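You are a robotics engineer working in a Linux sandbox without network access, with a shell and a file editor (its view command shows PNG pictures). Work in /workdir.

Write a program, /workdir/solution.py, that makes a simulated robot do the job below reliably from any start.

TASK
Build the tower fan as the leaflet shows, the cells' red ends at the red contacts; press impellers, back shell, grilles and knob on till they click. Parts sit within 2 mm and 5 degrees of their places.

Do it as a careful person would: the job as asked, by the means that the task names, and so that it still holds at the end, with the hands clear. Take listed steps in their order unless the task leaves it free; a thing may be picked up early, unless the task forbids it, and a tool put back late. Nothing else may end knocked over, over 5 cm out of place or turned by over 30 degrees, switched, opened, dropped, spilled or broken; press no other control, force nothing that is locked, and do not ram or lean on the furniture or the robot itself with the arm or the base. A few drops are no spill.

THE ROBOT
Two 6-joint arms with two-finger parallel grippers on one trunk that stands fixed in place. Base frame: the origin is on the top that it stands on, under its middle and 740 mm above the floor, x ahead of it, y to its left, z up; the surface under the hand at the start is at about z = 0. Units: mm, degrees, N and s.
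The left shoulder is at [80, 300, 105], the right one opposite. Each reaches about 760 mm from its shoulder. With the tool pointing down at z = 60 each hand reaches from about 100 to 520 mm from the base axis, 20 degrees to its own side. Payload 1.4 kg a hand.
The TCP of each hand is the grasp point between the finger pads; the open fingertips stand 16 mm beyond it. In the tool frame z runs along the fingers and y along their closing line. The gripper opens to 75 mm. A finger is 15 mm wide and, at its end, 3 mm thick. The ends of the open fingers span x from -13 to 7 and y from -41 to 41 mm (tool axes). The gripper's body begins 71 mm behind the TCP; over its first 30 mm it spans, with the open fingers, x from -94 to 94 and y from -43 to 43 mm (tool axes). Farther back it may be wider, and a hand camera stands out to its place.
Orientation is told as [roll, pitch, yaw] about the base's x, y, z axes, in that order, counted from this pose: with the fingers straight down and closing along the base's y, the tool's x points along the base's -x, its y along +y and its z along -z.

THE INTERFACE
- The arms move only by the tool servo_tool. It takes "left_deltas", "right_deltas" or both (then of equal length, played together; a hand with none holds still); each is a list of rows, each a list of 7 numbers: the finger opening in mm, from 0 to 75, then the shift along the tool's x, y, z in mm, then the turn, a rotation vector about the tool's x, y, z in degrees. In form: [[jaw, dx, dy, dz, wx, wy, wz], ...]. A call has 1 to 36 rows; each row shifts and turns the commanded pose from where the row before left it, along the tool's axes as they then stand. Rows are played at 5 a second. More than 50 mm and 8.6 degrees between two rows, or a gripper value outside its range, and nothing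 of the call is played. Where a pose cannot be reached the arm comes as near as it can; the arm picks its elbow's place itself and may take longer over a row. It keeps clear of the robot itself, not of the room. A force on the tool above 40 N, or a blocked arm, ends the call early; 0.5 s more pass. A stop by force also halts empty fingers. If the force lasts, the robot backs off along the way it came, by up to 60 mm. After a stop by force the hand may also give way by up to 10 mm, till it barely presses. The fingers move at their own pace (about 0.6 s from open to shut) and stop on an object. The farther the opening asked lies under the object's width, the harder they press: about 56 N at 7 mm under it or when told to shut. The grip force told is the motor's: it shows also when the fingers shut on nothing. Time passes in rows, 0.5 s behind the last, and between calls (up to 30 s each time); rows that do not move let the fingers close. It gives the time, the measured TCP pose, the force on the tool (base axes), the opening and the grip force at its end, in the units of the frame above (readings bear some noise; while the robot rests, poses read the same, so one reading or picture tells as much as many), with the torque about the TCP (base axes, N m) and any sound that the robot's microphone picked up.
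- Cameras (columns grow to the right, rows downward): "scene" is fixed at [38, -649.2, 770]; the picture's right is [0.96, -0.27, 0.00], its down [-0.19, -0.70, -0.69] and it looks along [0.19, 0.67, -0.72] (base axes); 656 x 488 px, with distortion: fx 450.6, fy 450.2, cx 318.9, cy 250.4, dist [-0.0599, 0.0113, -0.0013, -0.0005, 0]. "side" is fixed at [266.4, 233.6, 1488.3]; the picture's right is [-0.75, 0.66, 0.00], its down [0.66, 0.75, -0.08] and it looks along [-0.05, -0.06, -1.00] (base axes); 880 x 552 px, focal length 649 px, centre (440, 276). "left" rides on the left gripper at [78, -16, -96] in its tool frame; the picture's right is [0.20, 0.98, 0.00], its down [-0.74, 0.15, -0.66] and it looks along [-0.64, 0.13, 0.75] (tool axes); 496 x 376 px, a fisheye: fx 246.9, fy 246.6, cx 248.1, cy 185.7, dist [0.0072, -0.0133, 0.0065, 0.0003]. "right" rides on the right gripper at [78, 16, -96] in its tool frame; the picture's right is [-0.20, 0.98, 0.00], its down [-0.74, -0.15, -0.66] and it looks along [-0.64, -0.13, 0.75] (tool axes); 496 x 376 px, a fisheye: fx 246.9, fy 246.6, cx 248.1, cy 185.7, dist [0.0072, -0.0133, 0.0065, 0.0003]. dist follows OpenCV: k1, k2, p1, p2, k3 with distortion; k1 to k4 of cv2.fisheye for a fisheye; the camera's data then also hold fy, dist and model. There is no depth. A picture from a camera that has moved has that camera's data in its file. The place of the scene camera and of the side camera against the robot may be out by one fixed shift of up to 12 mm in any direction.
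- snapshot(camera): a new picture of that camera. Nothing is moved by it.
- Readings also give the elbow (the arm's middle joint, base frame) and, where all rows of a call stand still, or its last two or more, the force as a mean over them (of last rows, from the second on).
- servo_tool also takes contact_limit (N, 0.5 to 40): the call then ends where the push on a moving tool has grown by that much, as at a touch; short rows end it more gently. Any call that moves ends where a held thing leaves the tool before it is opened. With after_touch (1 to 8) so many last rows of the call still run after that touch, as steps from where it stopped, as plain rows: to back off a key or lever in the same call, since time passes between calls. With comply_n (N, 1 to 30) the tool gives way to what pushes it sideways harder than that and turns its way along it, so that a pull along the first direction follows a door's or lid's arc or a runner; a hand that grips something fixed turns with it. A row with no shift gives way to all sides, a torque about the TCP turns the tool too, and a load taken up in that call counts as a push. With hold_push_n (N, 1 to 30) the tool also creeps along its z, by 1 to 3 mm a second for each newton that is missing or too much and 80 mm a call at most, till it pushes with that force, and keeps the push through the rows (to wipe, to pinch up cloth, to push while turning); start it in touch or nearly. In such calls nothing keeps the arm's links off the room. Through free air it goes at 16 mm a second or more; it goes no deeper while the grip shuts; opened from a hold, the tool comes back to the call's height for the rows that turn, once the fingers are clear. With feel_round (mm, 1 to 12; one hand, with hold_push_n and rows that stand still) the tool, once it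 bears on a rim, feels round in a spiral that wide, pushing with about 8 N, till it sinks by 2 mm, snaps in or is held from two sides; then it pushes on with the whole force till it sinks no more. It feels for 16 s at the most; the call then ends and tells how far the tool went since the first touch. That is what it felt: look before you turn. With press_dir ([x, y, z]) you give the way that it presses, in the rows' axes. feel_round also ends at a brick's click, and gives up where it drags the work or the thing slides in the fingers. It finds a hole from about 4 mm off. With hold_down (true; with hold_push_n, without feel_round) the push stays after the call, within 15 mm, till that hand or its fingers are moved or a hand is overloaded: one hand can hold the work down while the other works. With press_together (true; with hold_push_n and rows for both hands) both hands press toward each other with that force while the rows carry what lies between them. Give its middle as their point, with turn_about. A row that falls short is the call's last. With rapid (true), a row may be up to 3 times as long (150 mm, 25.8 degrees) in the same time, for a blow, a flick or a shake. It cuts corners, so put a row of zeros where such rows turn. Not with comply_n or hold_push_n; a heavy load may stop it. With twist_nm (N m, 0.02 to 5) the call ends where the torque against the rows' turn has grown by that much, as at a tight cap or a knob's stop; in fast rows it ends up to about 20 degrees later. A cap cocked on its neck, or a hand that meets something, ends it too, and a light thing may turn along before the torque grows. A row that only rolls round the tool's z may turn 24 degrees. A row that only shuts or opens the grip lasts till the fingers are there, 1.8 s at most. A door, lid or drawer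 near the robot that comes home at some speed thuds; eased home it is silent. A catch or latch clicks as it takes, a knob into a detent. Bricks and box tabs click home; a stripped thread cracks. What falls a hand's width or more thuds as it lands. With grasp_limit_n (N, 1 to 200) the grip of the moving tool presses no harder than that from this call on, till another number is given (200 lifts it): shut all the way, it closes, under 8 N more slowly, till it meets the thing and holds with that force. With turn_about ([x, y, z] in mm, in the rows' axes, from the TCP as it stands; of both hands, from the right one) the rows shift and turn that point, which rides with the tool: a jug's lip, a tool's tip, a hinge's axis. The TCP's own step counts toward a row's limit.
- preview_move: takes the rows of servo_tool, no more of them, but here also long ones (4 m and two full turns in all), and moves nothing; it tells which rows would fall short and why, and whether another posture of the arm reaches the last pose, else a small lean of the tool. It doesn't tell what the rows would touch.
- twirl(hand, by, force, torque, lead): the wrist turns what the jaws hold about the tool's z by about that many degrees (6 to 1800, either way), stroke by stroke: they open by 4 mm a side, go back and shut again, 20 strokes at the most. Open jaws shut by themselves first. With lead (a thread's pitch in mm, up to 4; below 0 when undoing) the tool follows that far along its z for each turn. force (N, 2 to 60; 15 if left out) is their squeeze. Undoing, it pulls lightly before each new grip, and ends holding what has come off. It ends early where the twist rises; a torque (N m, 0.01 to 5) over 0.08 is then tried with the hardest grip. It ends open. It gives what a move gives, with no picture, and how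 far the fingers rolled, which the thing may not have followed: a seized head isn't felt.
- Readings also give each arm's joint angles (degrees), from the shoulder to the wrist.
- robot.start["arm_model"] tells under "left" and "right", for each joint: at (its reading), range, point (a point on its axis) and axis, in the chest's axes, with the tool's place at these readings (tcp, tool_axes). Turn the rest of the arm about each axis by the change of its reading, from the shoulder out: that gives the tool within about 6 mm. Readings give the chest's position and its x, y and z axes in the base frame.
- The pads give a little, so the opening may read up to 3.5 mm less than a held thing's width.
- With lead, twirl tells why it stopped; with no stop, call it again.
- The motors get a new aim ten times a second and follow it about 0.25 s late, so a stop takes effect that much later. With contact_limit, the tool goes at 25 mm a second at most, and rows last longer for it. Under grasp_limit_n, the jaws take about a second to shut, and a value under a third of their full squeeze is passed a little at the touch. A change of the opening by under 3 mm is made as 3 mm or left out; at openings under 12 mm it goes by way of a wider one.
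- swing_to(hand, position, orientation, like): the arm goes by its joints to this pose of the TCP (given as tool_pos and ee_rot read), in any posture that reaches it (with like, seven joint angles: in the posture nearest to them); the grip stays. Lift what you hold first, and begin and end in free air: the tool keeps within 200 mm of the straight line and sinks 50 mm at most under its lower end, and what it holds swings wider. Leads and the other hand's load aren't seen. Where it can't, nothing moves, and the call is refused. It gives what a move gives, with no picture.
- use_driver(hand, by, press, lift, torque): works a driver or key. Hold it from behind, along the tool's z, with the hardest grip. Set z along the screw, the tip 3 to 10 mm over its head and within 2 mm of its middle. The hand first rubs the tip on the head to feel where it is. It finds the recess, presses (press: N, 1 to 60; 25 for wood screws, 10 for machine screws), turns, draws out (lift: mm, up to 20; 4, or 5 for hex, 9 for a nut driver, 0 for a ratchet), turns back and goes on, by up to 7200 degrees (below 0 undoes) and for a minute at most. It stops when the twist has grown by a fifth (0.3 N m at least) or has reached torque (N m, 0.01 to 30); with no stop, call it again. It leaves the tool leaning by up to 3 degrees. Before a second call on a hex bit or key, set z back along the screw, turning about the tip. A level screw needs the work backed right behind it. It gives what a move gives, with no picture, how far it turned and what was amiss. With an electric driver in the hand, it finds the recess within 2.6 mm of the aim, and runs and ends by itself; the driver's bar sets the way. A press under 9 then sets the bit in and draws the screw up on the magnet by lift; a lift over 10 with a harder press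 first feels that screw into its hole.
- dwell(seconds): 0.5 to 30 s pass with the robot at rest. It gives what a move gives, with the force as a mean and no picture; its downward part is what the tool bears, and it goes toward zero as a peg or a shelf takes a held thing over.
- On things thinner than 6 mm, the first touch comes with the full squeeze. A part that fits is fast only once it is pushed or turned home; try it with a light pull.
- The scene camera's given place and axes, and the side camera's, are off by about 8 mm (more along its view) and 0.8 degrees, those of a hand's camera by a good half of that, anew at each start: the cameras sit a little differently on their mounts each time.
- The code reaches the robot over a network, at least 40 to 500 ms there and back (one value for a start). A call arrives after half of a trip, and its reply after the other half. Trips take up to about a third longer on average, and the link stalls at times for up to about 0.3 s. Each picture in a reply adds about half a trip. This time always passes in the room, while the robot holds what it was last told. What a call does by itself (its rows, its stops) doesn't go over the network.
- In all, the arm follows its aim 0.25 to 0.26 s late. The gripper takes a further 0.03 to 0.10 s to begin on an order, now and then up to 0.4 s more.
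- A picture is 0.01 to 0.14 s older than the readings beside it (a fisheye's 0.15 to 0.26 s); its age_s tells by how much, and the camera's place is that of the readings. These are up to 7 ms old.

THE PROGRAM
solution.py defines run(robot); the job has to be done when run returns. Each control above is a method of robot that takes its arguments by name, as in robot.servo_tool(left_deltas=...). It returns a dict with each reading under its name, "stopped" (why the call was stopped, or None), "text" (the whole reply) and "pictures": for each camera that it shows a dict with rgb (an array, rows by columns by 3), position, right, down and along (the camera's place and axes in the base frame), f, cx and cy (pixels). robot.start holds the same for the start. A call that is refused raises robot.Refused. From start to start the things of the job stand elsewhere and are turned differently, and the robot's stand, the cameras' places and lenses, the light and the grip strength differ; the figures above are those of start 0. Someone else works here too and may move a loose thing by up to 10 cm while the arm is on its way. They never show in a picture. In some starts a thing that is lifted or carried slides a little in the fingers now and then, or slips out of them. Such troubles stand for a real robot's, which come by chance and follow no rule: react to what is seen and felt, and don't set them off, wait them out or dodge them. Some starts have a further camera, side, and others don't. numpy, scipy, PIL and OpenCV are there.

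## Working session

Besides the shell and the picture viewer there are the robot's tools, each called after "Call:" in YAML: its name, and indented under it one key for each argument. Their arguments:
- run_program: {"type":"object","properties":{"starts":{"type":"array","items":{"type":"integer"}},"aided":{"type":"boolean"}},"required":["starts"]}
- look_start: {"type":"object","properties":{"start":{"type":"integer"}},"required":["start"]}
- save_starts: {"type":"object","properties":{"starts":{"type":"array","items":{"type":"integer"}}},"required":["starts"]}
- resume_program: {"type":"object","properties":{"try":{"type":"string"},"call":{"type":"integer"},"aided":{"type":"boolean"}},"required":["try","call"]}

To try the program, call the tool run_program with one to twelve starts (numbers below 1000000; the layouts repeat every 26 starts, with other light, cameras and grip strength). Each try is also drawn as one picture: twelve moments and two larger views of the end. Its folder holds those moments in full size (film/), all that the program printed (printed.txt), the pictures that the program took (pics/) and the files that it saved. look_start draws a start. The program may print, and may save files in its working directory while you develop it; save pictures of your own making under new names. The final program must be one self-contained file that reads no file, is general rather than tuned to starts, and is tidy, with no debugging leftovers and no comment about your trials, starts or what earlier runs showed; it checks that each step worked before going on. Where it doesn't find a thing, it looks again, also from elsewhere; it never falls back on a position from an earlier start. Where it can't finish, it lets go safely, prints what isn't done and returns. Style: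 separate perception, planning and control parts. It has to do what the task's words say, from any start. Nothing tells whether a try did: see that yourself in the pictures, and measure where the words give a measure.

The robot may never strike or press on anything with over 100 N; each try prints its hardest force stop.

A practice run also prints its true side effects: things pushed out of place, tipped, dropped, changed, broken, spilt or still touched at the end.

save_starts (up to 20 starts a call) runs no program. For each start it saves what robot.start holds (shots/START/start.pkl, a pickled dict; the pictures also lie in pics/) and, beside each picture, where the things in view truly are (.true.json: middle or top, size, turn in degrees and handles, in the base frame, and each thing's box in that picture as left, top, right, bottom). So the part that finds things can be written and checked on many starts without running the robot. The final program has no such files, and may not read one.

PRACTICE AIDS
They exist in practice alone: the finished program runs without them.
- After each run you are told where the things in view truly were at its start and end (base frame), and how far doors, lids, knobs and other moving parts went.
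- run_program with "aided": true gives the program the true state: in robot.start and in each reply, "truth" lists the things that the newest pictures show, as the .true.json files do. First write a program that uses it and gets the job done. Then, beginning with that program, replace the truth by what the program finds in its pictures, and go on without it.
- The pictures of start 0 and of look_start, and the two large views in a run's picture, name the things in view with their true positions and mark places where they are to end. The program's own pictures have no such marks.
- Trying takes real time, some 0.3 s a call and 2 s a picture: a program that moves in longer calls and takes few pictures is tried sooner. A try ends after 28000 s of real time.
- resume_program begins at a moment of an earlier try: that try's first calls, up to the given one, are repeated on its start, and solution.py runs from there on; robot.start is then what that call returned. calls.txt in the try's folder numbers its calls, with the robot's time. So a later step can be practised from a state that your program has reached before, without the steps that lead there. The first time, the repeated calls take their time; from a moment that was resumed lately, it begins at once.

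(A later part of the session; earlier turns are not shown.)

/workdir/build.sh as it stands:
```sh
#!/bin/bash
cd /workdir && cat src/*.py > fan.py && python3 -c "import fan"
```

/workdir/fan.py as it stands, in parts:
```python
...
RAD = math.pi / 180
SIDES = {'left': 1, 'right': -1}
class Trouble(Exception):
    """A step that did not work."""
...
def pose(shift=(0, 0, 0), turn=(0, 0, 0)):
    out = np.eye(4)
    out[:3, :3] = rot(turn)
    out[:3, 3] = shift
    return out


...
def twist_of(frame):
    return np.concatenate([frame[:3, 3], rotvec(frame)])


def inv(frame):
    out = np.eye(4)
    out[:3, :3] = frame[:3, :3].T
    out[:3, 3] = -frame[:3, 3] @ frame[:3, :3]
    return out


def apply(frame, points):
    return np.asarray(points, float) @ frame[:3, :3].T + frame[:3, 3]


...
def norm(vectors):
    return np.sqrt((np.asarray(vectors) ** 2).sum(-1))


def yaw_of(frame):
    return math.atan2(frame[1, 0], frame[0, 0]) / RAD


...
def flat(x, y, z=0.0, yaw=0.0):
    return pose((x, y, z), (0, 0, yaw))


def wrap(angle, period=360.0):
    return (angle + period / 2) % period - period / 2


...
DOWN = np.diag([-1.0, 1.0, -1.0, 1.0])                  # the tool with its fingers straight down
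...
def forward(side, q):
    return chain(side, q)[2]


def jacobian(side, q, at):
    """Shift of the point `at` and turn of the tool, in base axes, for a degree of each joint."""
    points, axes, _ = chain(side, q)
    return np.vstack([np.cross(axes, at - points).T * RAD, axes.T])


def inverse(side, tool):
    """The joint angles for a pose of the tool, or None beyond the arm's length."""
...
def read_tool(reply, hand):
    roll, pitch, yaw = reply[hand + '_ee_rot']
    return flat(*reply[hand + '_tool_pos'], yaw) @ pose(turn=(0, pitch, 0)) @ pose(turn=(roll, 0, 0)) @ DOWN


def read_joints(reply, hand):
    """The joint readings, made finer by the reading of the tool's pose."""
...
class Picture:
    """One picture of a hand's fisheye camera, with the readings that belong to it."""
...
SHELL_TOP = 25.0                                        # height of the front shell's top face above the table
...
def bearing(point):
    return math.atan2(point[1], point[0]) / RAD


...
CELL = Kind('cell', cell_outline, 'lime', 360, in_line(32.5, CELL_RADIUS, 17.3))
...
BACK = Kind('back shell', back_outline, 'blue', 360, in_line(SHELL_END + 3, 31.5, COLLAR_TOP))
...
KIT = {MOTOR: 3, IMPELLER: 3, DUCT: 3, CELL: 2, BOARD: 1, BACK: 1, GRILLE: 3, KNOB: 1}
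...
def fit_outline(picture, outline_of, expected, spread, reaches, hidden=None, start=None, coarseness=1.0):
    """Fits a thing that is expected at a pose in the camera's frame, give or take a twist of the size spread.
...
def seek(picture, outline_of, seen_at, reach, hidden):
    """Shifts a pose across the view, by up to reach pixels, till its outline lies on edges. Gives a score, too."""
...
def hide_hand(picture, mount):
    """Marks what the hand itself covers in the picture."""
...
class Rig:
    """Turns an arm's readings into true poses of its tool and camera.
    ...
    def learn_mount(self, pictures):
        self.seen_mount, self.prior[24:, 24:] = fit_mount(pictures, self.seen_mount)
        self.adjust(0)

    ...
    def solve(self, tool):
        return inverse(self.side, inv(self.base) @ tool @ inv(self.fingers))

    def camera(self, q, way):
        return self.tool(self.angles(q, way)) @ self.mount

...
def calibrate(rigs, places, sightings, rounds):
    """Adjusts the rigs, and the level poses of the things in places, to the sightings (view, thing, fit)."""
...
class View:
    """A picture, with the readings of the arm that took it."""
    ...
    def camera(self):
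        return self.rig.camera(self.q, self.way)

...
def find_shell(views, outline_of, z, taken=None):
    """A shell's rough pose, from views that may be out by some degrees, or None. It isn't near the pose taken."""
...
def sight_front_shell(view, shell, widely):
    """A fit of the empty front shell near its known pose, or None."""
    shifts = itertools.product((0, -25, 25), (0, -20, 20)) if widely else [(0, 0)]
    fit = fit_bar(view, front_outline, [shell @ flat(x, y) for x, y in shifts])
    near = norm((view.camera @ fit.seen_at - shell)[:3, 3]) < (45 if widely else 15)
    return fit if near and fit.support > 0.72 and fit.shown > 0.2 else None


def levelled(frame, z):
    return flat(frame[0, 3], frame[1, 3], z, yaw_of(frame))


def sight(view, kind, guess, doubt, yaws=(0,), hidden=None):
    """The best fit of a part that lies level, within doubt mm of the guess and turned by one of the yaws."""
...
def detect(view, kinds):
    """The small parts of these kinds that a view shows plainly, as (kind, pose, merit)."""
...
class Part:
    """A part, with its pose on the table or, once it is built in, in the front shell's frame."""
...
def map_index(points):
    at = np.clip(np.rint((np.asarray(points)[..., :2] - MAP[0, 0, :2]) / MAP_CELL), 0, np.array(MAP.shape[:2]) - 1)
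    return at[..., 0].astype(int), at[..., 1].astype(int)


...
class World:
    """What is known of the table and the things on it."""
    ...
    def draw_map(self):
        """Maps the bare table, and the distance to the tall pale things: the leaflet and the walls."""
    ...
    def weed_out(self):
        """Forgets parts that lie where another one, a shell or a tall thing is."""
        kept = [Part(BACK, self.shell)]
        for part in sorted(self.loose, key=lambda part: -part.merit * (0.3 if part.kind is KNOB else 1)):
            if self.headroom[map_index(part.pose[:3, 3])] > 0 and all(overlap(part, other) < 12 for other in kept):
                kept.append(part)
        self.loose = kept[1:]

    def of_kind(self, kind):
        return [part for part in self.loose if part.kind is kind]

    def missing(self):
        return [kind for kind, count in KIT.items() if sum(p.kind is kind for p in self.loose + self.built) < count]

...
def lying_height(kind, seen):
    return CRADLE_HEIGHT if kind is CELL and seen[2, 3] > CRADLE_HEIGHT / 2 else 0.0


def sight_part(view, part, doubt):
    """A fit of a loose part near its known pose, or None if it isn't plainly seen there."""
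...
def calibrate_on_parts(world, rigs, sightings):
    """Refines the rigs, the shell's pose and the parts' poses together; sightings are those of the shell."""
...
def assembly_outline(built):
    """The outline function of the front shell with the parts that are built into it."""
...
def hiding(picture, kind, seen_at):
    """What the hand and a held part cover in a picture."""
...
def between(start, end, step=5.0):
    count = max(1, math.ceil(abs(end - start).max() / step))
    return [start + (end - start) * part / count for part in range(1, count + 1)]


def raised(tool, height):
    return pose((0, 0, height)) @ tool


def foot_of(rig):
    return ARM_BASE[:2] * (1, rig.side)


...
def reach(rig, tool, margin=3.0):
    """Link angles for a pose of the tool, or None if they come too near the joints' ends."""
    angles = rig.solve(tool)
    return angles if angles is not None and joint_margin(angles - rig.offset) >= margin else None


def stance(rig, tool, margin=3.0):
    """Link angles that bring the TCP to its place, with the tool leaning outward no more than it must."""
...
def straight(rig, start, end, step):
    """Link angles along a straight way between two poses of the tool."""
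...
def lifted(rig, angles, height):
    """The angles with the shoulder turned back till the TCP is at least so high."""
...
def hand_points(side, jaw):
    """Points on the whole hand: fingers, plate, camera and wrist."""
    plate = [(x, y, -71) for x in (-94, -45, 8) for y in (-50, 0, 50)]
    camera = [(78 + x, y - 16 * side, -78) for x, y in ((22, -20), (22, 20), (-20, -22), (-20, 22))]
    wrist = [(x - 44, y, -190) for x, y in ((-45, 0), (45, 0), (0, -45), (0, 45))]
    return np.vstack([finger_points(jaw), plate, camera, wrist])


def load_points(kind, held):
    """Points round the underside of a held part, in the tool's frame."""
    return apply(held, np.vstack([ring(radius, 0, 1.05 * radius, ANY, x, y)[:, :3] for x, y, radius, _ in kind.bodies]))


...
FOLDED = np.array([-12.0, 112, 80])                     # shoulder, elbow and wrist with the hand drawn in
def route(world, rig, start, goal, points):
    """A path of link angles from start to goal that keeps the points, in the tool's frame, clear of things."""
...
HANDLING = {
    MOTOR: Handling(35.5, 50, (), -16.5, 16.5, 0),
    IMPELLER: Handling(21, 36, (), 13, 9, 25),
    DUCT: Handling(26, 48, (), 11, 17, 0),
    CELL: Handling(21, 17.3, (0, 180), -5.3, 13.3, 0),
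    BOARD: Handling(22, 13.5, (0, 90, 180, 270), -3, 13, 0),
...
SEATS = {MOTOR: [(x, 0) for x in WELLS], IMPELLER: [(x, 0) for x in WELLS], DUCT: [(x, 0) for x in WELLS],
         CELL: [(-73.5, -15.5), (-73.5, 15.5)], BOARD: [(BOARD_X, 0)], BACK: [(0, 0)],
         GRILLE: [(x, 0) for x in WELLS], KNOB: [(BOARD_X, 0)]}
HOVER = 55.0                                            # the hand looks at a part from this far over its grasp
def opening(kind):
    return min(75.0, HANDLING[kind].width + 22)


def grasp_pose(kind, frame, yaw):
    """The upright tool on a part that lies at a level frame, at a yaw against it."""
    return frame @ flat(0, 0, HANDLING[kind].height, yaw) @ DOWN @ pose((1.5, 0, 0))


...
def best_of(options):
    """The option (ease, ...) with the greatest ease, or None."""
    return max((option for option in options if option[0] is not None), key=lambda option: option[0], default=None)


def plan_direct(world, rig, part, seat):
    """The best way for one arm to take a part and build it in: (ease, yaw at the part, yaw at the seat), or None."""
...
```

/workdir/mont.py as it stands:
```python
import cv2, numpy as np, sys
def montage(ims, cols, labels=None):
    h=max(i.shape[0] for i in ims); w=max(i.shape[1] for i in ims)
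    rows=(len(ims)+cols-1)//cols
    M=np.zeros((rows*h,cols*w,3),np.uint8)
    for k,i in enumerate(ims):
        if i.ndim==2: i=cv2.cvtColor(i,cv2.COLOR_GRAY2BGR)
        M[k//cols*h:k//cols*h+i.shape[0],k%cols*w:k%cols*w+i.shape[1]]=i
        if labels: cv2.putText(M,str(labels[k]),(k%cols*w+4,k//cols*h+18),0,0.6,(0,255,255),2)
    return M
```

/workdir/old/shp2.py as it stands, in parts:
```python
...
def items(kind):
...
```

View /workdir/v/a.png

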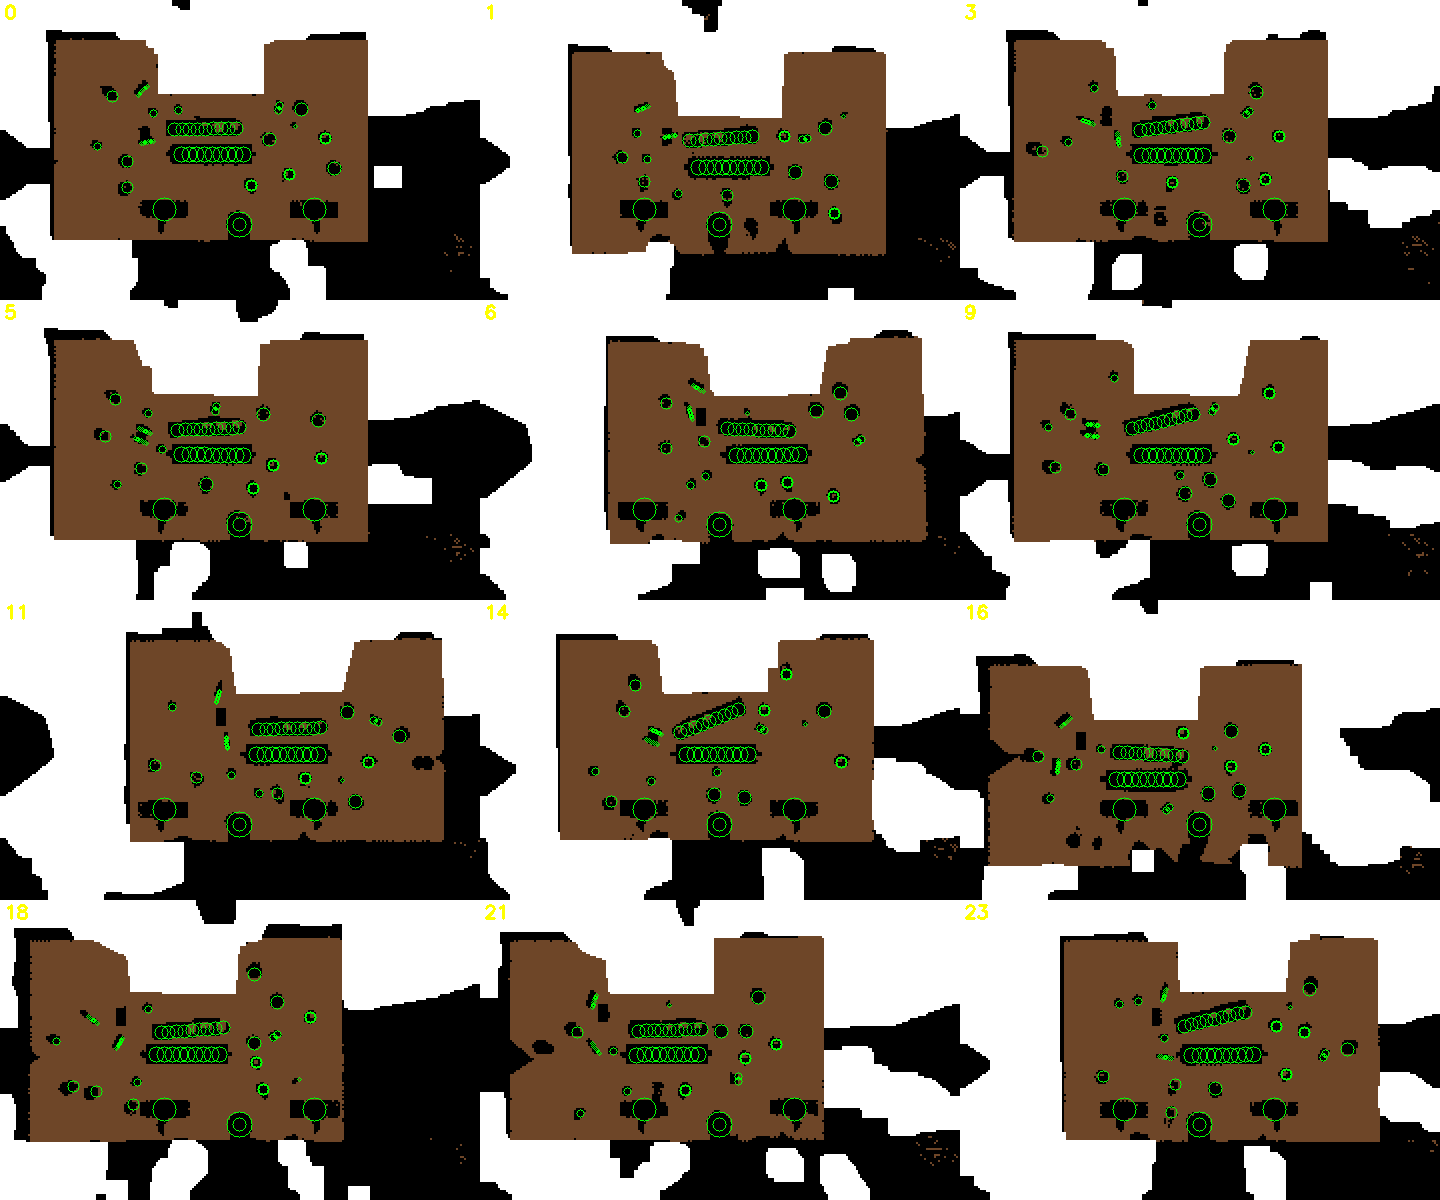

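```bash
cd /workdir; export OMP_NUM_THREADS=1; cat > src/m_arm.py <<'E'
# ================================================================ control: one arm

FRICTION = np.array([0.37, 0.8, 0.75, 0.6, 0.7, 0.55])  # how far each joint trails its aim
STIFFNESS = np.array([80, 80, 80, 10, 10, 10]) * RAD    # N m for a degree


class Arm:
    """Moves one arm by its joints, allowing for their offsets, play and friction."""

    def __init__(self, robot, hand):
        self.robot, self.hand, self.side = robot, hand, SIDES[hand]
        self.reply = robot.start
        self.aim = read_tool(robot.start, hand)
        self.q = read_joints(robot.start, hand)
        self.rig = Rig(self.side, self.q)
        self.way, self.bias = np.zeros(6), np.zeros(6)
        self.jaw = 75.0
        self.load = None

    @property
    def angles(self):
        return self.rig.angles(self.q, self.way)

    @property
    def tool(self):
        return self.rig.tool(self.angles)

    @property
    def width(self):
        return self.reply[self.hand + '_grip_width']

    def snapshot(self):
        picture = Picture(self.robot.snapshot(camera=self.hand)['pictures'][self.hand], self.width)
        return View(picture, self.rig, self.q, self.way)

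    def look(self):
        view = self.snapshot()
        hide_hand(view.picture, self.rig.mount)
        return view

    def rows_to(self, aims, jaw):
        """A row for each aim, which are joint readings, and more rows where one would be too long."""
        rows, tool, last = [], self.aim, inverse(self.side, self.aim)
        for aim in aims:
            step = twist_of(inv(tool) @ forward(self.side, aim))
            count = 1 + int(max(norm(step[:3]) / 45, norm(step[3:]) / 8))
            for part in range(1, count + 1):
                before, tool = tool, forward(self.side, last + (aim - last) * part / count)
                rows.append([jaw] + twist_of(inv(before) @ tool).tolist())
            last = aim
        return rows

    def send(self, aims, jaw=None, **options):
        self.jaw = self.jaw if jaw is None else float(np.clip(jaw, 0, 75))
        rows = self.rows_to(aims, self.jaw)
        for first in range(0, len(rows), 36):
            self.reply = self.robot.servo_tool(**{self.hand + '_deltas': rows[first:first + 36]}, **options)
            if self.reply['stopped'] or any('out of reach' in key for key in self.reply):
                self.take_readings([])
                self.aim = forward(self.side, self.q)
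                raise Trouble(f"the {self.hand} arm was stopped: {self.reply['stopped'] or 'out of reach'}")
        self.aim = forward(self.side, aims[-1])
        self.take_readings(aims)

    def take_readings(self, aims):
        """Reads the joints, and works out from the aims on the way which way each of them last turned."""
        q, before = read_joints(self.reply, self.hand), self.q
        for aim in [*aims, None]:
            after = q if aim is None else np.clip(before, aim - self.bias - FRICTION - 0.3, aim - self.bias + FRICTION + 0.3)
            turned = after - before
            if aim is None:
                turned = np.where(abs(before - self.q) > 0.3, 0, turned)
            self.way = np.clip(self.way + np.where(abs(turned) > 0.06, turned, 0) / 0.15, -1, 1)
            before = after
        self.q = q

    def aims_for(self, path):
        """Aims that lead the links through the angles of a path. Joints that need not turn are left at rest."""
        aims, last, way, lead = [], self.angles, self.way, np.zeros(6)
        for angles in path:
            turns = abs(angles - last) > 0.12
            way = np.where(turns, np.sign(angles - last), way)
            last, lead = np.where(turns, angles, last), np.where(turns, way * FRICTION, lead)
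            aims.append(np.where(lead != 0, angles - self.rig.offset + self.rig.play * way + lead, self.q) + self.bias)
        return aims

    def follow(self, path, jaw=None, rest=1, free=True):
        """Moves along a path of link angles. In free air it learns from how far off it ends."""
        start, aims = self.angles, self.aims_for(path)
        self.send(aims + aims[-1:] * rest, jaw)
        if free and rest:
            run = abs(path[-1] - (path[-2] if len(path) > 1 else start)) > 0.5
            self.bias += 0.2 * run * np.clip(path[-1] - self.angles, -0.5, 0.5)

    def go_straight(self, tool, step=12, jaw=None, rest=1, free=True):
        self.follow(straight(self.rig, self.tool, tool, step), jaw, rest, free)

    def grip(self, jaw, rows=1):
        self.send([self.q + self.bias] * rows, jaw)

    def sinking(self):
        """The joints' turns that lower the tool by a millimetre."""
        return np.linalg.solve(jacobian(self.side, self.angles, self.tool[:3, 3]), [0, 0, -1, 0, 0, 0])

    def settle(self, tool):
        """Comes to a pose near by. Each joint backs off first, since it can't make a very small step."""
        goal = reach(self.rig, tool, 1.0)
        if goal is None:
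            raise Trouble('a pose is out of reach')
        back = 4 * self.sinking()
        back = np.where(abs(back) > 0.1, np.sign(back), np.where(self.way < 0, -1, 1)) * np.maximum(abs(back), 0.9)
        self.follow([goal - back] * 2 + [goal - back / 2, goal])

    def trim(self, point, place, tolerance):
        """Turns the wrist, in several tries, till a point of the tool is over a place. Gives the miss that is left."""
        extra = np.zeros(6)
        for tries in range(9):
            at = apply(self.tool, point)
            slope = jacobian(self.side, self.angles, at)[:2, 3:5]
            miss = place[:2] - at[:2]
            turn = np.zeros(6)
            turn[3:5] = np.linalg.solve(slope, miss)
            turn[3:5] *= abs(turn[3:5]) * norm(slope.T) > 0.7 * tolerance
            if norm(miss) < tolerance or tries == 8 or not turn.any():
                return norm(miss)
            goal = self.angles + turn
            back = (abs(turn) < 0.5) * np.sign(turn) * 0.7
            aims = self.aims_for([goal - back - np.sign(turn) * 0.2, goal])
            self.send([aims[0], aims[0], aims[1] + extra * (turn != 0), aims[1] + extra * (turn != 0)])
            extra += 0.3 * (turn != 0) * (goal - self.angles)

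    def pressing(self, force, point):
        """What to add to the aims so that a point of the tool presses straight down with a force."""
        slope = jacobian(self.side, self.angles, apply(self.tool, point))[2] / RAD / 1000
        return -force * slope / STIFFNESS


E
cat > src/n_job.py <<'E'
# ================================================================== control: the job

SCAN = np.array([[10, 7, 95, 72, 60, 95], [-14, 8, 84, 74, 79, 85], [20, 8, 92, 75, 90, 20], [-4, 10, 90, 84, 106, -32],
                 [14, -12, 125, 83, 138, -80], [29, -13, 127, 74, 136, -103]], float)


@dataclass
class Load:
    """A held part, and its pose in the tool's frame."""
    kind: Kind
    held: np.ndarray


class Builder:
    def __init__(self, robot):
        self.world = World()
        self.arms = [Arm(robot, hand) for hand in SIDES]
        self.parked = set()

    # ------------------------------------------------------------ moving about

    def travel(self, arm, goal, jaw=None, rest=2):
        """Takes an arm to link angles, with the other arm out of its way."""
        for other in self.arms:
            if other is not arm:
                self.park(other)
        self.parked.discard(arm)
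        self.cross(arm, goal, jaw, rest)

    def cross(self, arm, goal, jaw, rest):
        points = hand_points(arm.side, arm.width if jaw is None else max(jaw, arm.width))
        if arm.load:
            points = np.vstack([points, load_points(arm.load.kind, arm.load.held)])
        arm.follow(route(self.world, arm.rig, arm.angles, goal, points), jaw, rest)

    def park(self, arm):
        if arm not in self.parked:
            for swing in range(-50, 1, 10):
                goal = np.array([swing, *FOLDED, 90, 0]) + arm.rig.offset
                if self.world.headroom[map_index(apply(arm.rig.tool(goal), hand_points(arm.side, 75)))].min() > 35:
                    break
            self.cross(arm, goal, None, 0)
            self.parked.add(arm)

    # ------------------------------------------------------------ looking about

    def survey(self):
        """Looks over the table with both hands, finds the parts, and calibrates the arms on them."""
        world, rigs = self.world, [arm.rig for arm in self.arms]
        for arm in self.arms:
            views = []
            for count, goal in enumerate(SCAN):
                path = [lifted(arm.rig, angles, 125) for angles in between(arm.angles, goal, 6)]
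                arm.follow(path + [goal], 0 if count % 2 else 75, rest=2)
                views.append(arm.snapshot())
            arm.rig.learn_mount([view.picture for view in views[:5]])
            for view in views:
                hide_hand(view.picture, arm.rig.mount)
            world.views += views
        world.shell = find_shell(world.views, front_outline, SHELL_TOP)
        if world.shell is None:
            raise Trouble('the front shell is not to be seen')
        world.draw_map()
        self.calibrate_on_shell(True)
        for arm in self.arms:
            for goal in shell_views(world, arm.rig):
                self.travel(arm, goal, 0)
                world.views.append(arm.look())
        sightings = self.calibrate_on_shell(False)
        self.take_stock(world.views, KIT)
        calibrate_on_parts(world, rigs, sightings)
        world.draw_map()

    def calibrate_on_shell(self, widely):
        world = self.world
        for wide in ((True, False) if widely else (False,)):
            sightings = [(view, 'shell', fit) for view in world.views
                         for fit in [sight_front_shell(view, world.shell, wide)] if fit]
            places = {'shell': world.shell}
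            calibrate([arm.rig for arm in self.arms], places, sightings, 5)
            world.shell = places['shell']
        return sightings

    def take_stock(self, views, kinds):
        world = self.world
        if BACK in kinds:
            back = find_shell(views, back_outline, 0, world.shell)
            if back is not None:
                world.note(BACK, back, 9)
        for view in views:
            for found in detect(view, kinds):
                world.note(*found)
        world.weed_out()

    # ------------------------------------------------------------ taking a part

    def take(self, arm, part, tool):
        """Grasps a part that lies on the table; tool is the grasp's pose for the part's known pose."""
        kind, grasp = part.kind, inv(part.pose) @ tool
        self.travel(arm, stance(arm.rig, raised(tool, HOVER)), opening(kind))
        view = arm.look()
        fit = sight_part(view, part, 18)
        if fit is None:
            raise Trouble(f'the {kind.name} is not where it was')
        seen = view.camera @ fit.seen_at
        fit = sight(view, kind, levelled(seen, lying_height(kind, seen)), 2)
        seen = view.camera @ fit.seen_at
        if not HANDLING[kind].across:
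            grasp = flat(0, 0, 0, yaw_of(part.pose) - yaw_of(seen)) @ grasp
        part.pose = levelled(seen, lying_height(kind, seen))
        tool = levelled(seen, seen[2, 3]) @ grasp
        arm.follow(straight(arm.rig, arm.tool, raised(tool, 35), 20) + straight(arm.rig, raised(tool, 35), tool, 9),
                   free=False)
        held = inv(arm.tool) @ levelled(seen, seen[2, 3])
        arm.grip(0)
        held[1, 3] = 0
        arm.load = Load(kind, held)
        self.world.loose.remove(part)
        arm.go_straight(raised(arm.tool, 25))
        view = arm.look()
        return self.sight_load(arm, view, 2.5)

    def sight_load(self, arm, view, doubt):
        """Updates the pose of the held part from a view."""
        load, picture = arm.load, view.picture
        expected = inv(arm.rig.mount) @ load.held
        start = seek(picture, load.kind.outline, expected, 8, picture.hidden)[1] if load.kind is not BACK else expected
        fit = fit_outline(picture, load.kind.outline, expected, (doubt, doubt, doubt / 2, 0.7, 0.7, 6),
                          (6, 5, 4, 3, 2, 2, 2), start=start)
        if fit.support > 0.5:
            load.held = arm.rig.mount @ fit.seen_at
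        return fit

    # ------------------------------------------------------------ building it in

    def sight_assembly(self, arm, view, shell):
        hidden = view.picture.hidden
        if arm.load:
            hidden = hiding(view.picture, arm.load.kind, inv(arm.rig.mount) @ arm.load.held)
        return fit_outline(view.picture, assembly_outline(self.world.built), inv(view.camera) @ shell,
                           (2, 2, 1, 0.4, 0.4, 0.5), (6, 4, 3, 2, 2), hidden)


def shell_views(world, rig):
    """Link angles for a few close views of the front shell, from different sides."""
    along = np.clip(apply(inv(world.shell), (*foot_of(rig), 0))[0], -100, 100)
    for spin, shift, height in ((70, 60, 115), (20, 0, 100), (-40, 60, 105), (-85, 0, 100)):
        away = apply(world.shell, (along + shift * rig.side, 0, 0))[:2] - foot_of(rig)
        place = foot_of(rig) + away * min(1, 440 / norm(away))
        yield stance(rig, flat(*place, height, bearing(away) + spin * rig.side) @ DOWN)


def seated_tool(load, frame, yaw):
    """The tool's pose that puts a held part at a frame, with the hand at about a yaw against it."""
    turn = yaw - yaw_of(inv(load.held) @ DOWN)
    if HANDLING[load.kind].across:
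        turn = load.kind.period * round(turn / load.kind.period)
    return frame @ flat(0, 0, 0, turn) @ inv(load.held)
E
./build.sh; cat > ex.py <<'E'
# dev: logging wrappers
from dev import *
import fan
cv2.setNumThreads(0)
LOG=[]; CALLS=[]; TAG=['']
class Spy:
    def __init__(s,robot): s.r=robot; s.start=robot.start; s.Refused=robot.Refused; s.n=0; s.last=robot.start
    def __getattr__(s,name):
        f=getattr(s.r,name)
        def g(**k):
            r=f(**k); s.n+=1
            if name!='preview_move': s.last=r
            CALLS.append(dict(n=s.n,name=name,tag=TAG[0],args=k,reply={a:b for a,b in r.items() if a not in('pictures','truth')})); return r
        return g
_snap=Arm.snapshot
def snapshot(self):
    s=self.robot.snapshot(camera=self.hand); data=s['pictures'][self.hand]
    v=View(Picture(data,self.width),self.rig,self.q,self.way)
    LOG.append(dict(h=self.hand,tag=TAG[0],pic=data,jaw=self.width,q=self.q,way=self.way,truth=s.get('truth'),t=self.reply['t'],n=self.robot.n,load=self.load and (self.load.kind.name,self.load.held.copy()))); return v
Arm.snapshot=snapshot
_send=Arm.send
def send(self,aims,jaw=None,**k):
    try: _send(self,aims,jaw,**k)
    finally: CALLS[-1].update(h=self.hand,aim=aims[-1],q=self.q,way=self.way,bias=self.bias.copy(),tool=self.tool)
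Arm.send=send
F=[None]
def note(*a):
    if F[0] is None: F[0]=open('notes.txt','w')
    print(*[np.round(x,2) if isinstance(x,(float,np.floating)) else x for x in a],file=F[0],flush=True)
def save(B,**k): pickle.dump(dict(log=LOG,calls=CALLS,rigs={a.hand:a.rig for a in B.arms},shell=B.world.shell,built=[(p.kind.name,p.pose) for p in B.world.built],**k),open('log.pkl','wb'))
def sounds(r): return {k:v for k,v in r.items() if 'sound' in k or 'heard' in k or 'micro' in k}
def truth_near(robot,kind,p):
    c=[t for t in robot.last.get('truth',[]) if kind.name in t['name']]
    return min(c,key=lambda t:norm(np.array(t['centre'][:2])-p[:2])) if c else None
E
cat > solution.py <<'E'
import sys,traceback
sys.path.insert(0,'/workdir')
from ex import *
def insert(B,robot,arm,seat,yaw):
    W=B.world; kind=arm.load.kind; H=HANDLING[kind]; shell=W.shell
    hover=lambda: raised(seated_tool(arm.load,shell@seat,yaw),H.entry+4)
    B.travel(arm,stance(arm.rig,raised(hover(),12))); arm.go_straight(hover(),4)
    for i in range(3):
        v=arm.look(); h0=arm.load.held; fh=B.sight_load(arm,v,1.); fa=B.sight_assembly(arm,v,shell)
        if fa.support>.5: shell=v.camera@fa.seen_at
        e=twist_of(inv(shell@seat)@arm.tool@arm.load.held)
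        note('  look',fh.support,twist_of(inv(h0)@arm.load.held),'asm',fa.support,fa.shown,twist_of(inv(W.shell)@shell),'err',e)
        if norm(e[:2])<.45: break
        if norm(e[:2])>2.5 or abs(e[2]-H.entry-4)>2.5 or (H.across and abs(wrap(e[5],kind.period))>.5): arm.settle(hover())
        n=robot.n; m=arm.trim(arm.load.held[:3,3],(shell@seat)[:3,3],.35); note('  trim',m,robot.n-n)
    rel=lambda: twist_of(inv(shell@seat)@arm.tool@arm.load.held)[:5]
    T=arm.tool; z0=rel()[2]
    for z in sorted({H.entry-3,max(H.entry-8,-1),H.entry/3,-2},reverse=True):
        arm.go_straight(raised(T,z-z0),2.5,free=False); r=arm.reply
        note('  down',float(z),rel(),r[arm.hand+'_ft_force'],sounds(r))
        if rel()[2]>z+5: break
    for f in ((6,12,18,24,30) if H.press else (6,)):
        q=arm.q+arm.bias+np.sign(arm.sinking())*FRICTION*(abs(arm.sinking())>.02)*.5; a=q+arm.pressing(f,arm.load.held[:3,3]); arm.send([a,a,a]); r=arm.reply
        note('  press',f,rel(),r[arm.hand+'_ft_force'],sounds(r))
    arm.grip(0,2); v=arm.look(); h0=arm.load.held; fh=B.sight_load(arm,v,1.); note('  relax',rel(),'slid',twist_of(inv(h0)@arm.load.held),fh.support)
    P=inv(shell)@arm.tool@arm.load.held
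    arm.grip(arm.width+(6 if kind is CELL else 10)); arm.load=None
    arm.go_straight(raised(arm.tool,35)); v=arm.look()
    W.built.append(Part(kind,flat(*seat[:3,3],yaw_of(P))))
    t=truth_near(robot,kind,(shell@seat)[:3,3]); note('  truth',t and (apply(inv(W.shell),t['centre']),t['foot_top_z'],t['tilt'],t['yaw']))
def run(robot):
    robot=Spy(robot); B=Builder(robot); W=B.world
    try:
        B.survey(); note('missing',[k.name for k in W.missing()],robot.last['t'])
        for kind in KIT:
            for x,y in SEATS[kind]:
                seat=flat(x,y,HANDLING[kind].seat); TAG[0]=kind.name
                o=best_of((p[0],a,part,*p[1:]) for a in B.arms for part in W.of_kind(kind) for p in [plan_direct(W,a.rig,part,seat)] if p)
                if not o: note(kind.name,x,'no plan'); continue
                _,arm,part,y0,y1=o; note(kind.name,x,arm.hand,part.pose[:2,3],y0,y1,o[0],'call',robot.n,robot.last['t'])
                try: f=B.take(arm,part,grasp_pose(kind,part.pose,y0))
                except Trouble as e: note('  ',e); continue
                note('  held',arm.width,f.support,twist_of(DOWN@arm.load.held))
                if abs(arm.width-HANDLING[kind].width+1.5)>4: arm.grip(75); arm.load=None; continue
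                insert(B,robot,arm,seat,y1)
    except Exception: note(traceback.format_exc())
    finally: save(B)
E
```

```text
(no output)
```

Call:
run_program:
  starts: [0,5,9,14]
  aided: true

```text
start 0: the program ran to its end; ended at 99 s after 42 calls; force stops 0; side effects: none; picture: runs/011_start0/film.png
truly, at the start (base frame, mm): tower fan motor middle [151.0, 450.0, 20.0], turned 158.0 degrees; air duct middle [159.0, -46.0, 13.0], turned 29.0 degrees; tower fan motor middle [513.0, 507.0, 20.0], turned 20.0 degrees; air duct middle [201.0, -200.0, 13.0], turned 16.0 degrees; tower fan motor middle [252.0, 446.0, 20.0], turned 152.0 degrees; air duct middle [345.0, -344.0, 13.0], turned 18.0 degrees; red-tipped cell middle [332.0, 369.0, 17.0], turned -78.0 degrees; red-tipped cell middle [538.0, 389.0, 9.0], turned -43.0 degrees; control board middle [468.0, -158.0, 26.0], turned 75.0 degrees; impeller middle [457.0, 245.0, 7.0], turned -2.0 degrees; impeller middle [443.0, 346.0, 7.0], turned -135.0 degrees; impeller middle [314.0, 566.0, 7.0], turned 86.0 degrees; tower fan back shell middle [383.0, 138.0, 21.0], turned -89.0 degrees; speed knob middle [396.0, -222.0, 8.0], turned -150.0 degrees; inlet grille middle [341.0, -118.0, 6.0], turned 146.0 degrees; inlet grille middle [227.0, -379.0, 6.0], turned 1.0 degrees
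truly, at the end (base frame, mm): tower fan motor middle [151.0, 450.0, 20.0], turned 158.0 degrees; air duct middle [159.0, -46.0, 13.0], turned 29.0 degrees; tower fan motor middle [513.0, 507.0, 20.0], turned 20.0 degrees; air duct middle [201.0, -200.0, 13.0], turned 16.0 degrees; tower fan motor middle [252.0, 446.0, 20.0], turned 152.0 degrees; air duct middle [345.0, -344.0, 13.0], turned 18.0 degrees; red-tipped cell middle [332.0, 369.0, 17.0], turned -78.0 degrees; red-tipped cell middle [538.0, 389.0, 9.0], turned -43.0 degrees; control board middle [468.0, -158.0, 26.0], turned 75.0 degrees; impeller middle [457.0, 245.0, 7.0], turned -2.0 degrees; impeller middle [443.0, 346.0, 7.0], turned -135.0 degrees; impeller middle [314.0, 566.0, 7.0], turned 86.0 degrees; tower fan back shell middle [383.0, 138.0, 21.0], turned -89.0 degrees; speed knob middle [396.0, -222.0, 8.0], turned -150.0 degrees; inlet grille middle [341.0, -118.0, 6.0], turned 146.0 degrees; inlet grille middle [227.0, -379.0, 6.0], turned 1.0 degrees

start 5: the program ran to its end; ended at 101 s after 42 calls; force stops 0; side effects: none; picture: runs/011_start5/film.png
truly, at the start (base frame, mm): tower fan motor middle [226.0, 393.0, 20.0], turned 70.0 degrees; air duct middle [266.0, -328.0, 13.0], turned 91.0 degrees; tower fan motor middle [501.0, 497.0, 20.0], turned -62.0 degrees; air duct middle [239.0, -132.0, 13.0], turned -3.0 degrees; tower fan motor middle [352.0, 537.0, 20.0], turned -57.0 degrees; air duct middle [148.0, -53.0, 13.0], turned 117.0 degrees; red-tipped cell middle [336.0, 396.0, 17.0], turned -111.0 degrees; red-tipped cell middle [377.0, 380.0, 17.0], turned -111.0 degrees; control board middle [465.0, 97.0, 26.0], turned -106.0 degrees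; impeller middle [302.0, 311.0, 7.0], turned 58.0 degrees; impeller middle [444.0, 366.0, 7.0], turned 4.0 degrees; impeller middle [160.0, 488.0, 7.0], turned -104.0 degrees; tower fan back shell middle [383.0, 126.0, 21.0], turned -88.0 degrees; speed knob middle [118.0, -190.0, 8.0], turned 52.0 degrees; inlet grille middle [162.0, 135.0, 6.0], turned -173.0 degrees; inlet grille middle [444.0, -96.0, 6.0], turned 29.0 degrees
truly, at the end (base frame, mm): tower fan motor middle [226.0, 393.0, 20.0], turned 70.0 degrees; air duct middle [266.0, -328.0, 13.0], turned 91.0 degrees; tower fan motor middle [501.0, 497.0, 20.0], turned -62.0 degrees; air duct middle [239.0, -132.0, 13.0], turned -3.0 degrees; tower fan motor middle [352.0, 537.0, 20.0], turned -57.0 degrees; air duct middle [148.0, -53.0, 13.0], turned 117.0 degrees; red-tipped cell middle [336.0, 396.0, 17.0], turned -111.0 degrees; red-tipped cell middle [377.0, 380.0, 17.0], turned -111.0 degrees; control board middle [465.0, 97.0, 26.0], turned -106.0 degrees; impeller middle [302.0, 311.0, 7.0], turned 58.0 degrees; impeller middle [444.0, 366.0, 7.0], turned 4.0 degrees; impeller middle [160.0, 488.0, 7.0], turned -104.0 degrees; tower fan back shell middle [383.0, 126.0, 21.0], turned -88.0 degrees; speed knob middle [118.0, -190.0, 8.0], turned 52.0 degrees; inlet grille middle [162.0, 135.0, 6.0], turned -173.0 degrees; inlet grille middle [444.0, -96.0, 6.0], turned 29.0 degrees

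start 9: the program ran to its end; ended at 98 s after 42 calls; force stops 0; side effects: none; picture: runs/011_start9/film.png
truly, at the start (base frame, mm): tower fan motor middle [223.0, 384.0, 20.0], turned 137.0 degrees; air duct middle [343.0, -136.0, 13.0], turned 154.0 degrees; tower fan motor middle [233.0, 577.0, 20.0], turned -51.0 degrees; air duct middle [525.0, -277.0, 13.0], turned -93.0 degrees; tower fan motor middle [443.0, 514.0, 20.0], turned -1.0 degrees; air duct middle [312.0, -316.0, 13.0], turned -19.0 degrees; red-tipped cell middle [354.0, 430.0, 17.0], turned -96.0 degrees; red-tipped cell middle [398.0, 426.0, 17.0], turned -96.0 degrees; control board middle [464.0, -55.0, 26.0], turned -120.0 degrees; impeller middle [201.0, 78.0, 7.0], turned 30.0 degrees; impeller middle [586.0, 342.0, 7.0], turned -66.0 degrees; impeller middle [391.0, 605.0, 7.0], turned -37.0 degrees; tower fan back shell middle [415.0, 148.0, 21.0], turned -77.0 degrees; speed knob middle [290.0, -210.0, 8.0], turned -149.0 degrees; inlet grille middle [128.0, 59.0, 6.0], turned 1.0 degrees; inlet grille middle [99.0, -114.0, 6.0], turned 85.0 degrees
truly, at the end (base frame, mm): tower fan motor middle [223.0, 384.0, 20.0], turned 137.0 degrees; air duct middle [343.0, -136.0, 13.0], turned 154.0 degrees; tower fan motor middle [233.0, 577.0, 20.0], turned -51.0 degrees; air duct middle [525.0, -277.0, 13.0], turned -93.0 degrees; tower fan motor middle [443.0, 514.0, 20.0], turned -1.0 degrees; air duct middle [312.0, -316.0, 13.0], turned -19.0 degrees; red-tipped cell middle [354.0, 430.0, 17.0], turned -96.0 degrees; red-tipped cell middle [398.0, 426.0, 17.0], turned -96.0 degrees; control board middle [464.0, -55.0, 26.0], turned -120.0 degrees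; impeller middle [201.0, 78.0, 7.0], turned 30.0 degrees; impeller middle [586.0, 342.0, 7.0], turned -66.0 degrees; impeller middle [391.0, 605.0, 7.0], turned -37.0 degrees; tower fan back shell middle [415.0, 148.0, 21.0], turned -77.0 degrees; speed knob middle [290.0, -210.0, 8.0], turned -149.0 degrees; inlet grille middle [128.0, 59.0, 6.0], turned 1.0 degrees; inlet grille middle [99.0, -114.0, 6.0], turned 85.0 degrees

start 14: the program ran to its end; ended at 114 s after 42 calls; force stops 0; side effects: none; picture: runs/011_start14/film.png
truly, at the start (base frame, mm): tower fan motor middle [558.0, 338.0, 20.0], turned 74.0 degrees; air duct middle [455.0, -180.0, 13.0], turned 16.0 degrees; tower fan motor middle [97.0, 434.0, 20.0], turned 120.0 degrees; air duct middle [603.0, -266.0, 13.0], turned -63.0 degrees; tower fan motor middle [455.0, 381.0, 20.0], turned 36.0 degrees; air duct middle [253.0, -485.0, 13.0], turned 9.0 degrees; red-tipped cell middle [332.0, 273.0, 17.0], turned -114.0 degrees; red-tipped cell middle [372.0, 255.0, 17.0], turned -114.0 degrees; control board middle [381.0, -170.0, 26.0], turned 150.0 degrees; impeller middle [211.0, 12.0, 7.0], turned -92.0 degrees; impeller middle [175.0, 275.0, 7.0], turned -96.0 degrees; impeller middle [214.0, 500.0, 7.0], turned 103.0 degrees; tower fan back shell middle [414.0, 41.0, 21.0], turned 111.0 degrees; speed knob middle [402.0, -341.0, 8.0], turned 12.0 degrees; inlet grille middle [122.0, 21.0, 6.0], turned 52.0 degrees; inlet grille middle [109.0, -99.0, 6.0], turned -2.0 degrees
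truly, at the end (base frame, mm): tower fan motor middle [558.0, 338.0, 20.0], turned 74.0 degrees; air duct middle [455.0, -180.0, 13.0], turned 16.0 degrees; tower fan motor middle [97.0, 434.0, 20.0], turned 120.0 degrees; air duct middle [603.0, -266.0, 13.0], turned -63.0 degrees; tower fan motor middle [455.0, 381.0, 20.0], turned 36.0 degrees; air duct middle [253.0, -485.0, 13.0], turned 9.0 degrees; red-tipped cell middle [332.0, 273.0, 17.0], turned -114.0 degrees; red-tipped cell middle [372.0, 255.0, 17.0], turned -114.0 degrees; control board middle [381.0, -170.0, 26.0], turned 150.0 degrees; impeller middle [211.0, 12.0, 7.0], turned -92.0 degrees; impeller middle [175.0, 275.0, 7.0], turned -96.0 degrees; impeller middle [214.0, 500.0, 7.0], turned 103.0 degrees; tower fan back shell middle [414.0, 41.0, 21.0], turned 111.0 degrees; speed knob middle [402.0, -341.0, 8.0], turned 12.0 degrees; inlet grille middle [122.0, 21.0, 6.0], turned 52.0 degrees; inlet grille middle [109.0, -99.0, 6.0], turned -2.0 degrees
```

```bash
cd /workdir; tail -8 runs/011_start0/notes.txt
```

```text
Traceback (most recent call last):
  File "solution.py", line 34, in run
    B.survey(); note('missing',[k.name for k in W.missing()],robot.last['t'])
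                                                             ~~~~~~~~~~^^^^^
KeyError: 't'
```

```bash
cd /workdir; tail -3 runs/011_start0/calls.txt; python3 - <<'E'
import pickle,sys
from fan import *
D=pickle.load(open('runs/011_start0/log.pkl','rb')); print(len(D['calls']),D['calls'][-1]['reply'],D['calls'][-2]['reply'].keys(), D['log'][-1]['truth'] is None)
s=open('ex.py').read()
s=s.replace("            if name!='preview_move': s.last=r\n","            if 't' in r and name!='preview_move': s.last=r\n            if r.get('truth'): s.truth=r['truth']\n").replace("robot.last.get('truth',[])","robot.truth").replace("s.last=robot.start","s.last=robot.start; s.truth=robot.start.get('truth',[])").replace("truth=s.get('truth')","truth=self.robot.truth")
s+='''
import os,io
class Pk(pickle.Pickler):
    def persistent_id(s,o):
        if isinstance(o,Spy): return 'robot'
        if isinstance(o,Kind): return o.name
class Up(pickle.Unpickler):
    def persistent_load(s,i): return s.robot if i=='robot' else {k.name:k for k in KIT}[i]
def checkpoint(B,robot,**k):
    V=B.world.views; B.world.views=[]
    with open('ck_%d_%.2f.pkl'%(robot.n,robot.last['t']),'wb') as f: Pk(f).dump((B.__dict__,robot.n,robot.last['left_tool_pos'],k))
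    B.world.views=V; note('checkpoint',robot.n)
def restore(B,robot):
    if robot.start.get('t',1)==0: return None
    for f in sorted(glob.glob('/workdir/runs/*/ck_*_%.2f.pkl'%robot.start['t']),reverse=True):
        u=Up(open(f,'rb')); u.robot=robot; d,n,p,k=u.load()
        if norm(np.subtract(p,robot.start['left_tool_pos']))<.6: B.__dict__.update(d); robot.n=n; note('restored',f); return k
    raise Exception('no checkpoint %s'%robot.start['t'])
'''
open('ex.py','w').write(s)
s=open('solution.py').read()
s=s.replace("        B.survey(); note('missing',[k.name for k in W.missing()],robot.last['t'])\n","        k=restore(B,robot)\n        if k is None: B.survey(); k={'step':0}\n        W=B.world; note('missing',[k.name for k in W.missing()],robot.last['t']); step=-1\n")
s=s.replace("                seat=flat(x,y,HANDLING[kind].seat); TAG[0]=kind.name\n","                step+=1\n                if step<k['step']: continue\n                seat=flat(x,y,HANDLING[kind].seat); TAG[0]=kind.name; B.arms[0].grip(B.arms[0].jaw); checkpoint(B,robot,step=step)\n")
open('solution.py','w').write(s)
E
```

```text
40 96.6 s snapshot
41 99.2 s servo_tool
42 99.3 s snapshot
42 {'stopped': None, 'text': 'taken', 'taken': ''} dict_keys(['stopped', 'text', 't', 'left_tool_pos', 'left_ee_rot', 'left_ft_force', 'left_mean force', 'left_torque', 'left_grip_width', 'left_grip_force', 'left_joint angles', 'left_elbow', 'right_tool_pos', 'right_ee_rot', 'right_ft_force', 'right_mean force', 'right_torque', 'right_grip_width', 'right_grip_force', 'right_joint angles', 'right_elbow', "right joints allow a turn about the tool's z of", 'chest position', 'chest axes']) False
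```

Call:
run_program:
  starts: [0,5,9]
  aided: true

```text
start 0: the program ran to its end; ended at 835 s after 515 calls; force stops 0; side effects: none; picture: runs/012_start0/film.png
truly, at the start (base frame, mm): tower fan motor middle [151.0, 450.0, 20.0], turned 158.0 degrees; air duct middle [159.0, -46.0, 13.0], turned 29.0 degrees; tower fan motor middle [513.0, 507.0, 20.0], turned 20.0 degrees; air duct middle [201.0, -200.0, 13.0], turned 16.0 degrees; tower fan motor middle [252.0, 446.0, 20.0], turned 152.0 degrees; air duct middle [345.0, -344.0, 13.0], turned 18.0 degrees; red-tipped cell middle [332.0, 369.0, 17.0], turned -78.0 degrees; red-tipped cell middle [538.0, 389.0, 9.0], turned -43.0 degrees; control board middle [468.0, -158.0, 26.0], turned 75.0 degrees; impeller middle [457.0, 245.0, 7.0], turned -2.0 degrees; impeller middle [443.0, 346.0, 7.0], turned -135.0 degrees; impeller middle [314.0, 566.0, 7.0], turned 86.0 degrees; tower fan back shell middle [383.0, 138.0, 21.0], turned -89.0 degrees; speed knob middle [396.0, -222.0, 8.0], turned -150.0 degrees; inlet grille middle [341.0, -118.0, 6.0], turned 146.0 degrees; inlet grille middle [227.0, -379.0, 6.0], turned 1.0 degrees
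truly, at the end (base frame, mm): air duct middle [280.0, 111.0, 50.0], turned 14.0 degrees; tower fan motor middle [281.0, -14.0, 29.0], turned 155.0 degrees; air duct middle [281.0, -14.0, 50.0], turned 75.0 degrees; air duct middle [281.0, 48.0, 50.0], turned 154.0 degrees; red-tipped cell middle [538.0, 389.0, 9.0], turned -43.0 degrees; control board middle [468.0, -158.0, 26.0], turned 75.0 degrees; impeller middle [281.0, -14.0, 49.0], turned 22.0 degrees; impeller middle [280.0, 48.0, 49.0], turned 88.0 degrees; impeller middle [279.0, 111.0, 49.0], turned -56.0 degrees; tower fan back shell middle [282.0, 109.0, 51.0], turned -90.0 degrees; speed knob middle [396.0, -222.0, 8.0], turned -150.0 degrees; inlet grille middle [341.0, -118.0, 6.0], turned 146.0 degrees; inlet grille middle [283.0, 47.0, 73.0], turned 151.0 degrees; inlet grille middle [283.0, -15.0, 72.0], turned 11.0 degrees; tower fan front shell middle [280.0, 110.0, 20.0], turned -90.0 degrees; cell rest middle [353.0, 373.0, 6.0], turned -78.0 degrees

start 5: the program ran to its end; ended at 897 s after 563 calls; force stops 0; side effects: none; picture: runs/012_start5/film.png
truly, at the start (base frame, mm): tower fan motor middle [226.0, 393.0, 20.0], turned 70.0 degrees; air duct middle [266.0, -328.0, 13.0], turned 91.0 degrees; tower fan motor middle [501.0, 497.0, 20.0], turned -62.0 degrees; air duct middle [239.0, -132.0, 13.0], turned -3.0 degrees; tower fan motor middle [352.0, 537.0, 20.0], turned -57.0 degrees; air duct middle [148.0, -53.0, 13.0], turned 117.0 degrees; red-tipped cell middle [336.0, 396.0, 17.0], turned -111.0 degrees; red-tipped cell middle [377.0, 380.0, 17.0], turned -111.0 degrees; control board middle [465.0, 97.0, 26.0], turned -106.0 degrees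; impeller middle [302.0, 311.0, 7.0], turned 58.0 degrees; impeller middle [444.0, 366.0, 7.0], turned 4.0 degrees; impeller middle [160.0, 488.0, 7.0], turned -104.0 degrees; tower fan back shell middle [383.0, 126.0, 21.0], turned -88.0 degrees; speed knob middle [118.0, -190.0, 8.0], turned 52.0 degrees; inlet grille middle [162.0, 135.0, 6.0], turned -173.0 degrees; inlet grille middle [444.0, -96.0, 6.0], turned 29.0 degrees
truly, at the end (base frame, mm): tower fan motor middle [280.0, 47.0, 29.0], turned -55.0 degrees; air duct middle [280.0, -15.0, 50.0], turned -164.0 degrees; tower fan motor middle [279.0, -15.0, 29.0], turned 118.0 degrees; air duct middle [280.0, 47.0, 50.0], turned -77.0 degrees; tower fan motor middle [280.0, 109.0, 29.0], turned 168.0 degrees; air duct middle [280.0, 109.0, 50.0], turned 104.0 degrees; red-tipped cell middle [265.0, 182.0, 30.0], turned -90.0 degrees; red-tipped cell middle [377.0, 379.0, 17.0], turned -109.0 degrees; control board middle [280.0, 240.0, 48.0], turned -90.0 degrees; impeller middle [279.0, -15.0, 49.0], turned -71.0 degrees; impeller middle [280.0, 47.0, 49.0], turned -122.0 degrees; impeller middle [280.0, 109.0, 49.0], turned 103.0 degrees; tower fan back shell middle [280.0, 109.0, 47.0], turned -90.0 degrees; speed knob middle [118.0, -190.0, 8.0], turned 52.0 degrees; inlet grille middle [280.0, 109.0, 70.0], turned 158.0 degrees; inlet grille middle [280.0, -15.0, 70.0], turned -32.0 degrees

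start 9: the program ran to its end; ended at 689 s after 419 calls; force stops 0; side effects: none; picture: runs/012_start9/film.png
truly, at the start (base frame, mm): tower fan motor middle [223.0, 384.0, 20.0], turned 137.0 degrees; air duct middle [343.0, -136.0, 13.0], turned 154.0 degrees; tower fan motor middle [233.0, 577.0, 20.0], turned -51.0 degrees; air duct middle [525.0, -277.0, 13.0], turned -93.0 degrees; tower fan motor middle [443.0, 514.0, 20.0], turned -1.0 degrees; air duct middle [312.0, -316.0, 13.0], turned -19.0 degrees; red-tipped cell middle [354.0, 430.0, 17.0], turned -96.0 degrees; red-tipped cell middle [398.0, 426.0, 17.0], turned -96.0 degrees; control board middle [464.0, -55.0, 26.0], turned -120.0 degrees; impeller middle [201.0, 78.0, 7.0], turned 30.0 degrees; impeller middle [586.0, 342.0, 7.0], turned -66.0 degrees; impeller middle [391.0, 605.0, 7.0], turned -37.0 degrees; tower fan back shell middle [415.0, 148.0, 21.0], turned -77.0 degrees; speed knob middle [290.0, -210.0, 8.0], turned -149.0 degrees; inlet grille middle [128.0, 59.0, 6.0], turned 1.0 degrees; inlet grille middle [99.0, -114.0, 6.0], turned 85.0 degrees
truly, at the end (base frame, mm): tower fan motor middle [281.0, 49.0, 29.0], turned 13.0 degrees; air duct middle [280.0, 111.0, 50.0], turned 80.0 degrees; tower fan motor middle [280.0, 111.0, 29.0], turned 159.0 degrees; air duct middle [281.0, -13.0, 22.0], turned 45.0 degrees; tower fan motor middle [446.0, 512.0, 20.0], turned 2.0 degrees; air duct middle [281.0, 49.0, 50.0], turned 70.0 degrees; red-tipped cell middle [353.0, 429.0, 17.0], turned -95.0 degrees; red-tipped cell middle [395.0, 422.0, 17.0], turned -93.0 degrees; control board middle [464.0, -55.0, 26.0], turned -120.0 degrees; impeller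 middle [281.0, 49.0, 49.0], turned 91.0 degrees; impeller middle [586.0, 342.0, 7.0], turned -66.0 degrees; impeller middle [396.0, 605.0, 7.0], turned -41.0 degrees; tower fan back shell middle [280.0, 110.0, 47.0], turned -90.0 degrees; speed knob middle [290.0, -210.0, 8.0], turned -149.0 degrees; inlet grille middle [280.0, 110.0, 70.0], turned -14.0 degrees; inlet grille middle [280.0, 48.0, 70.0], turned 84.0 degrees
```

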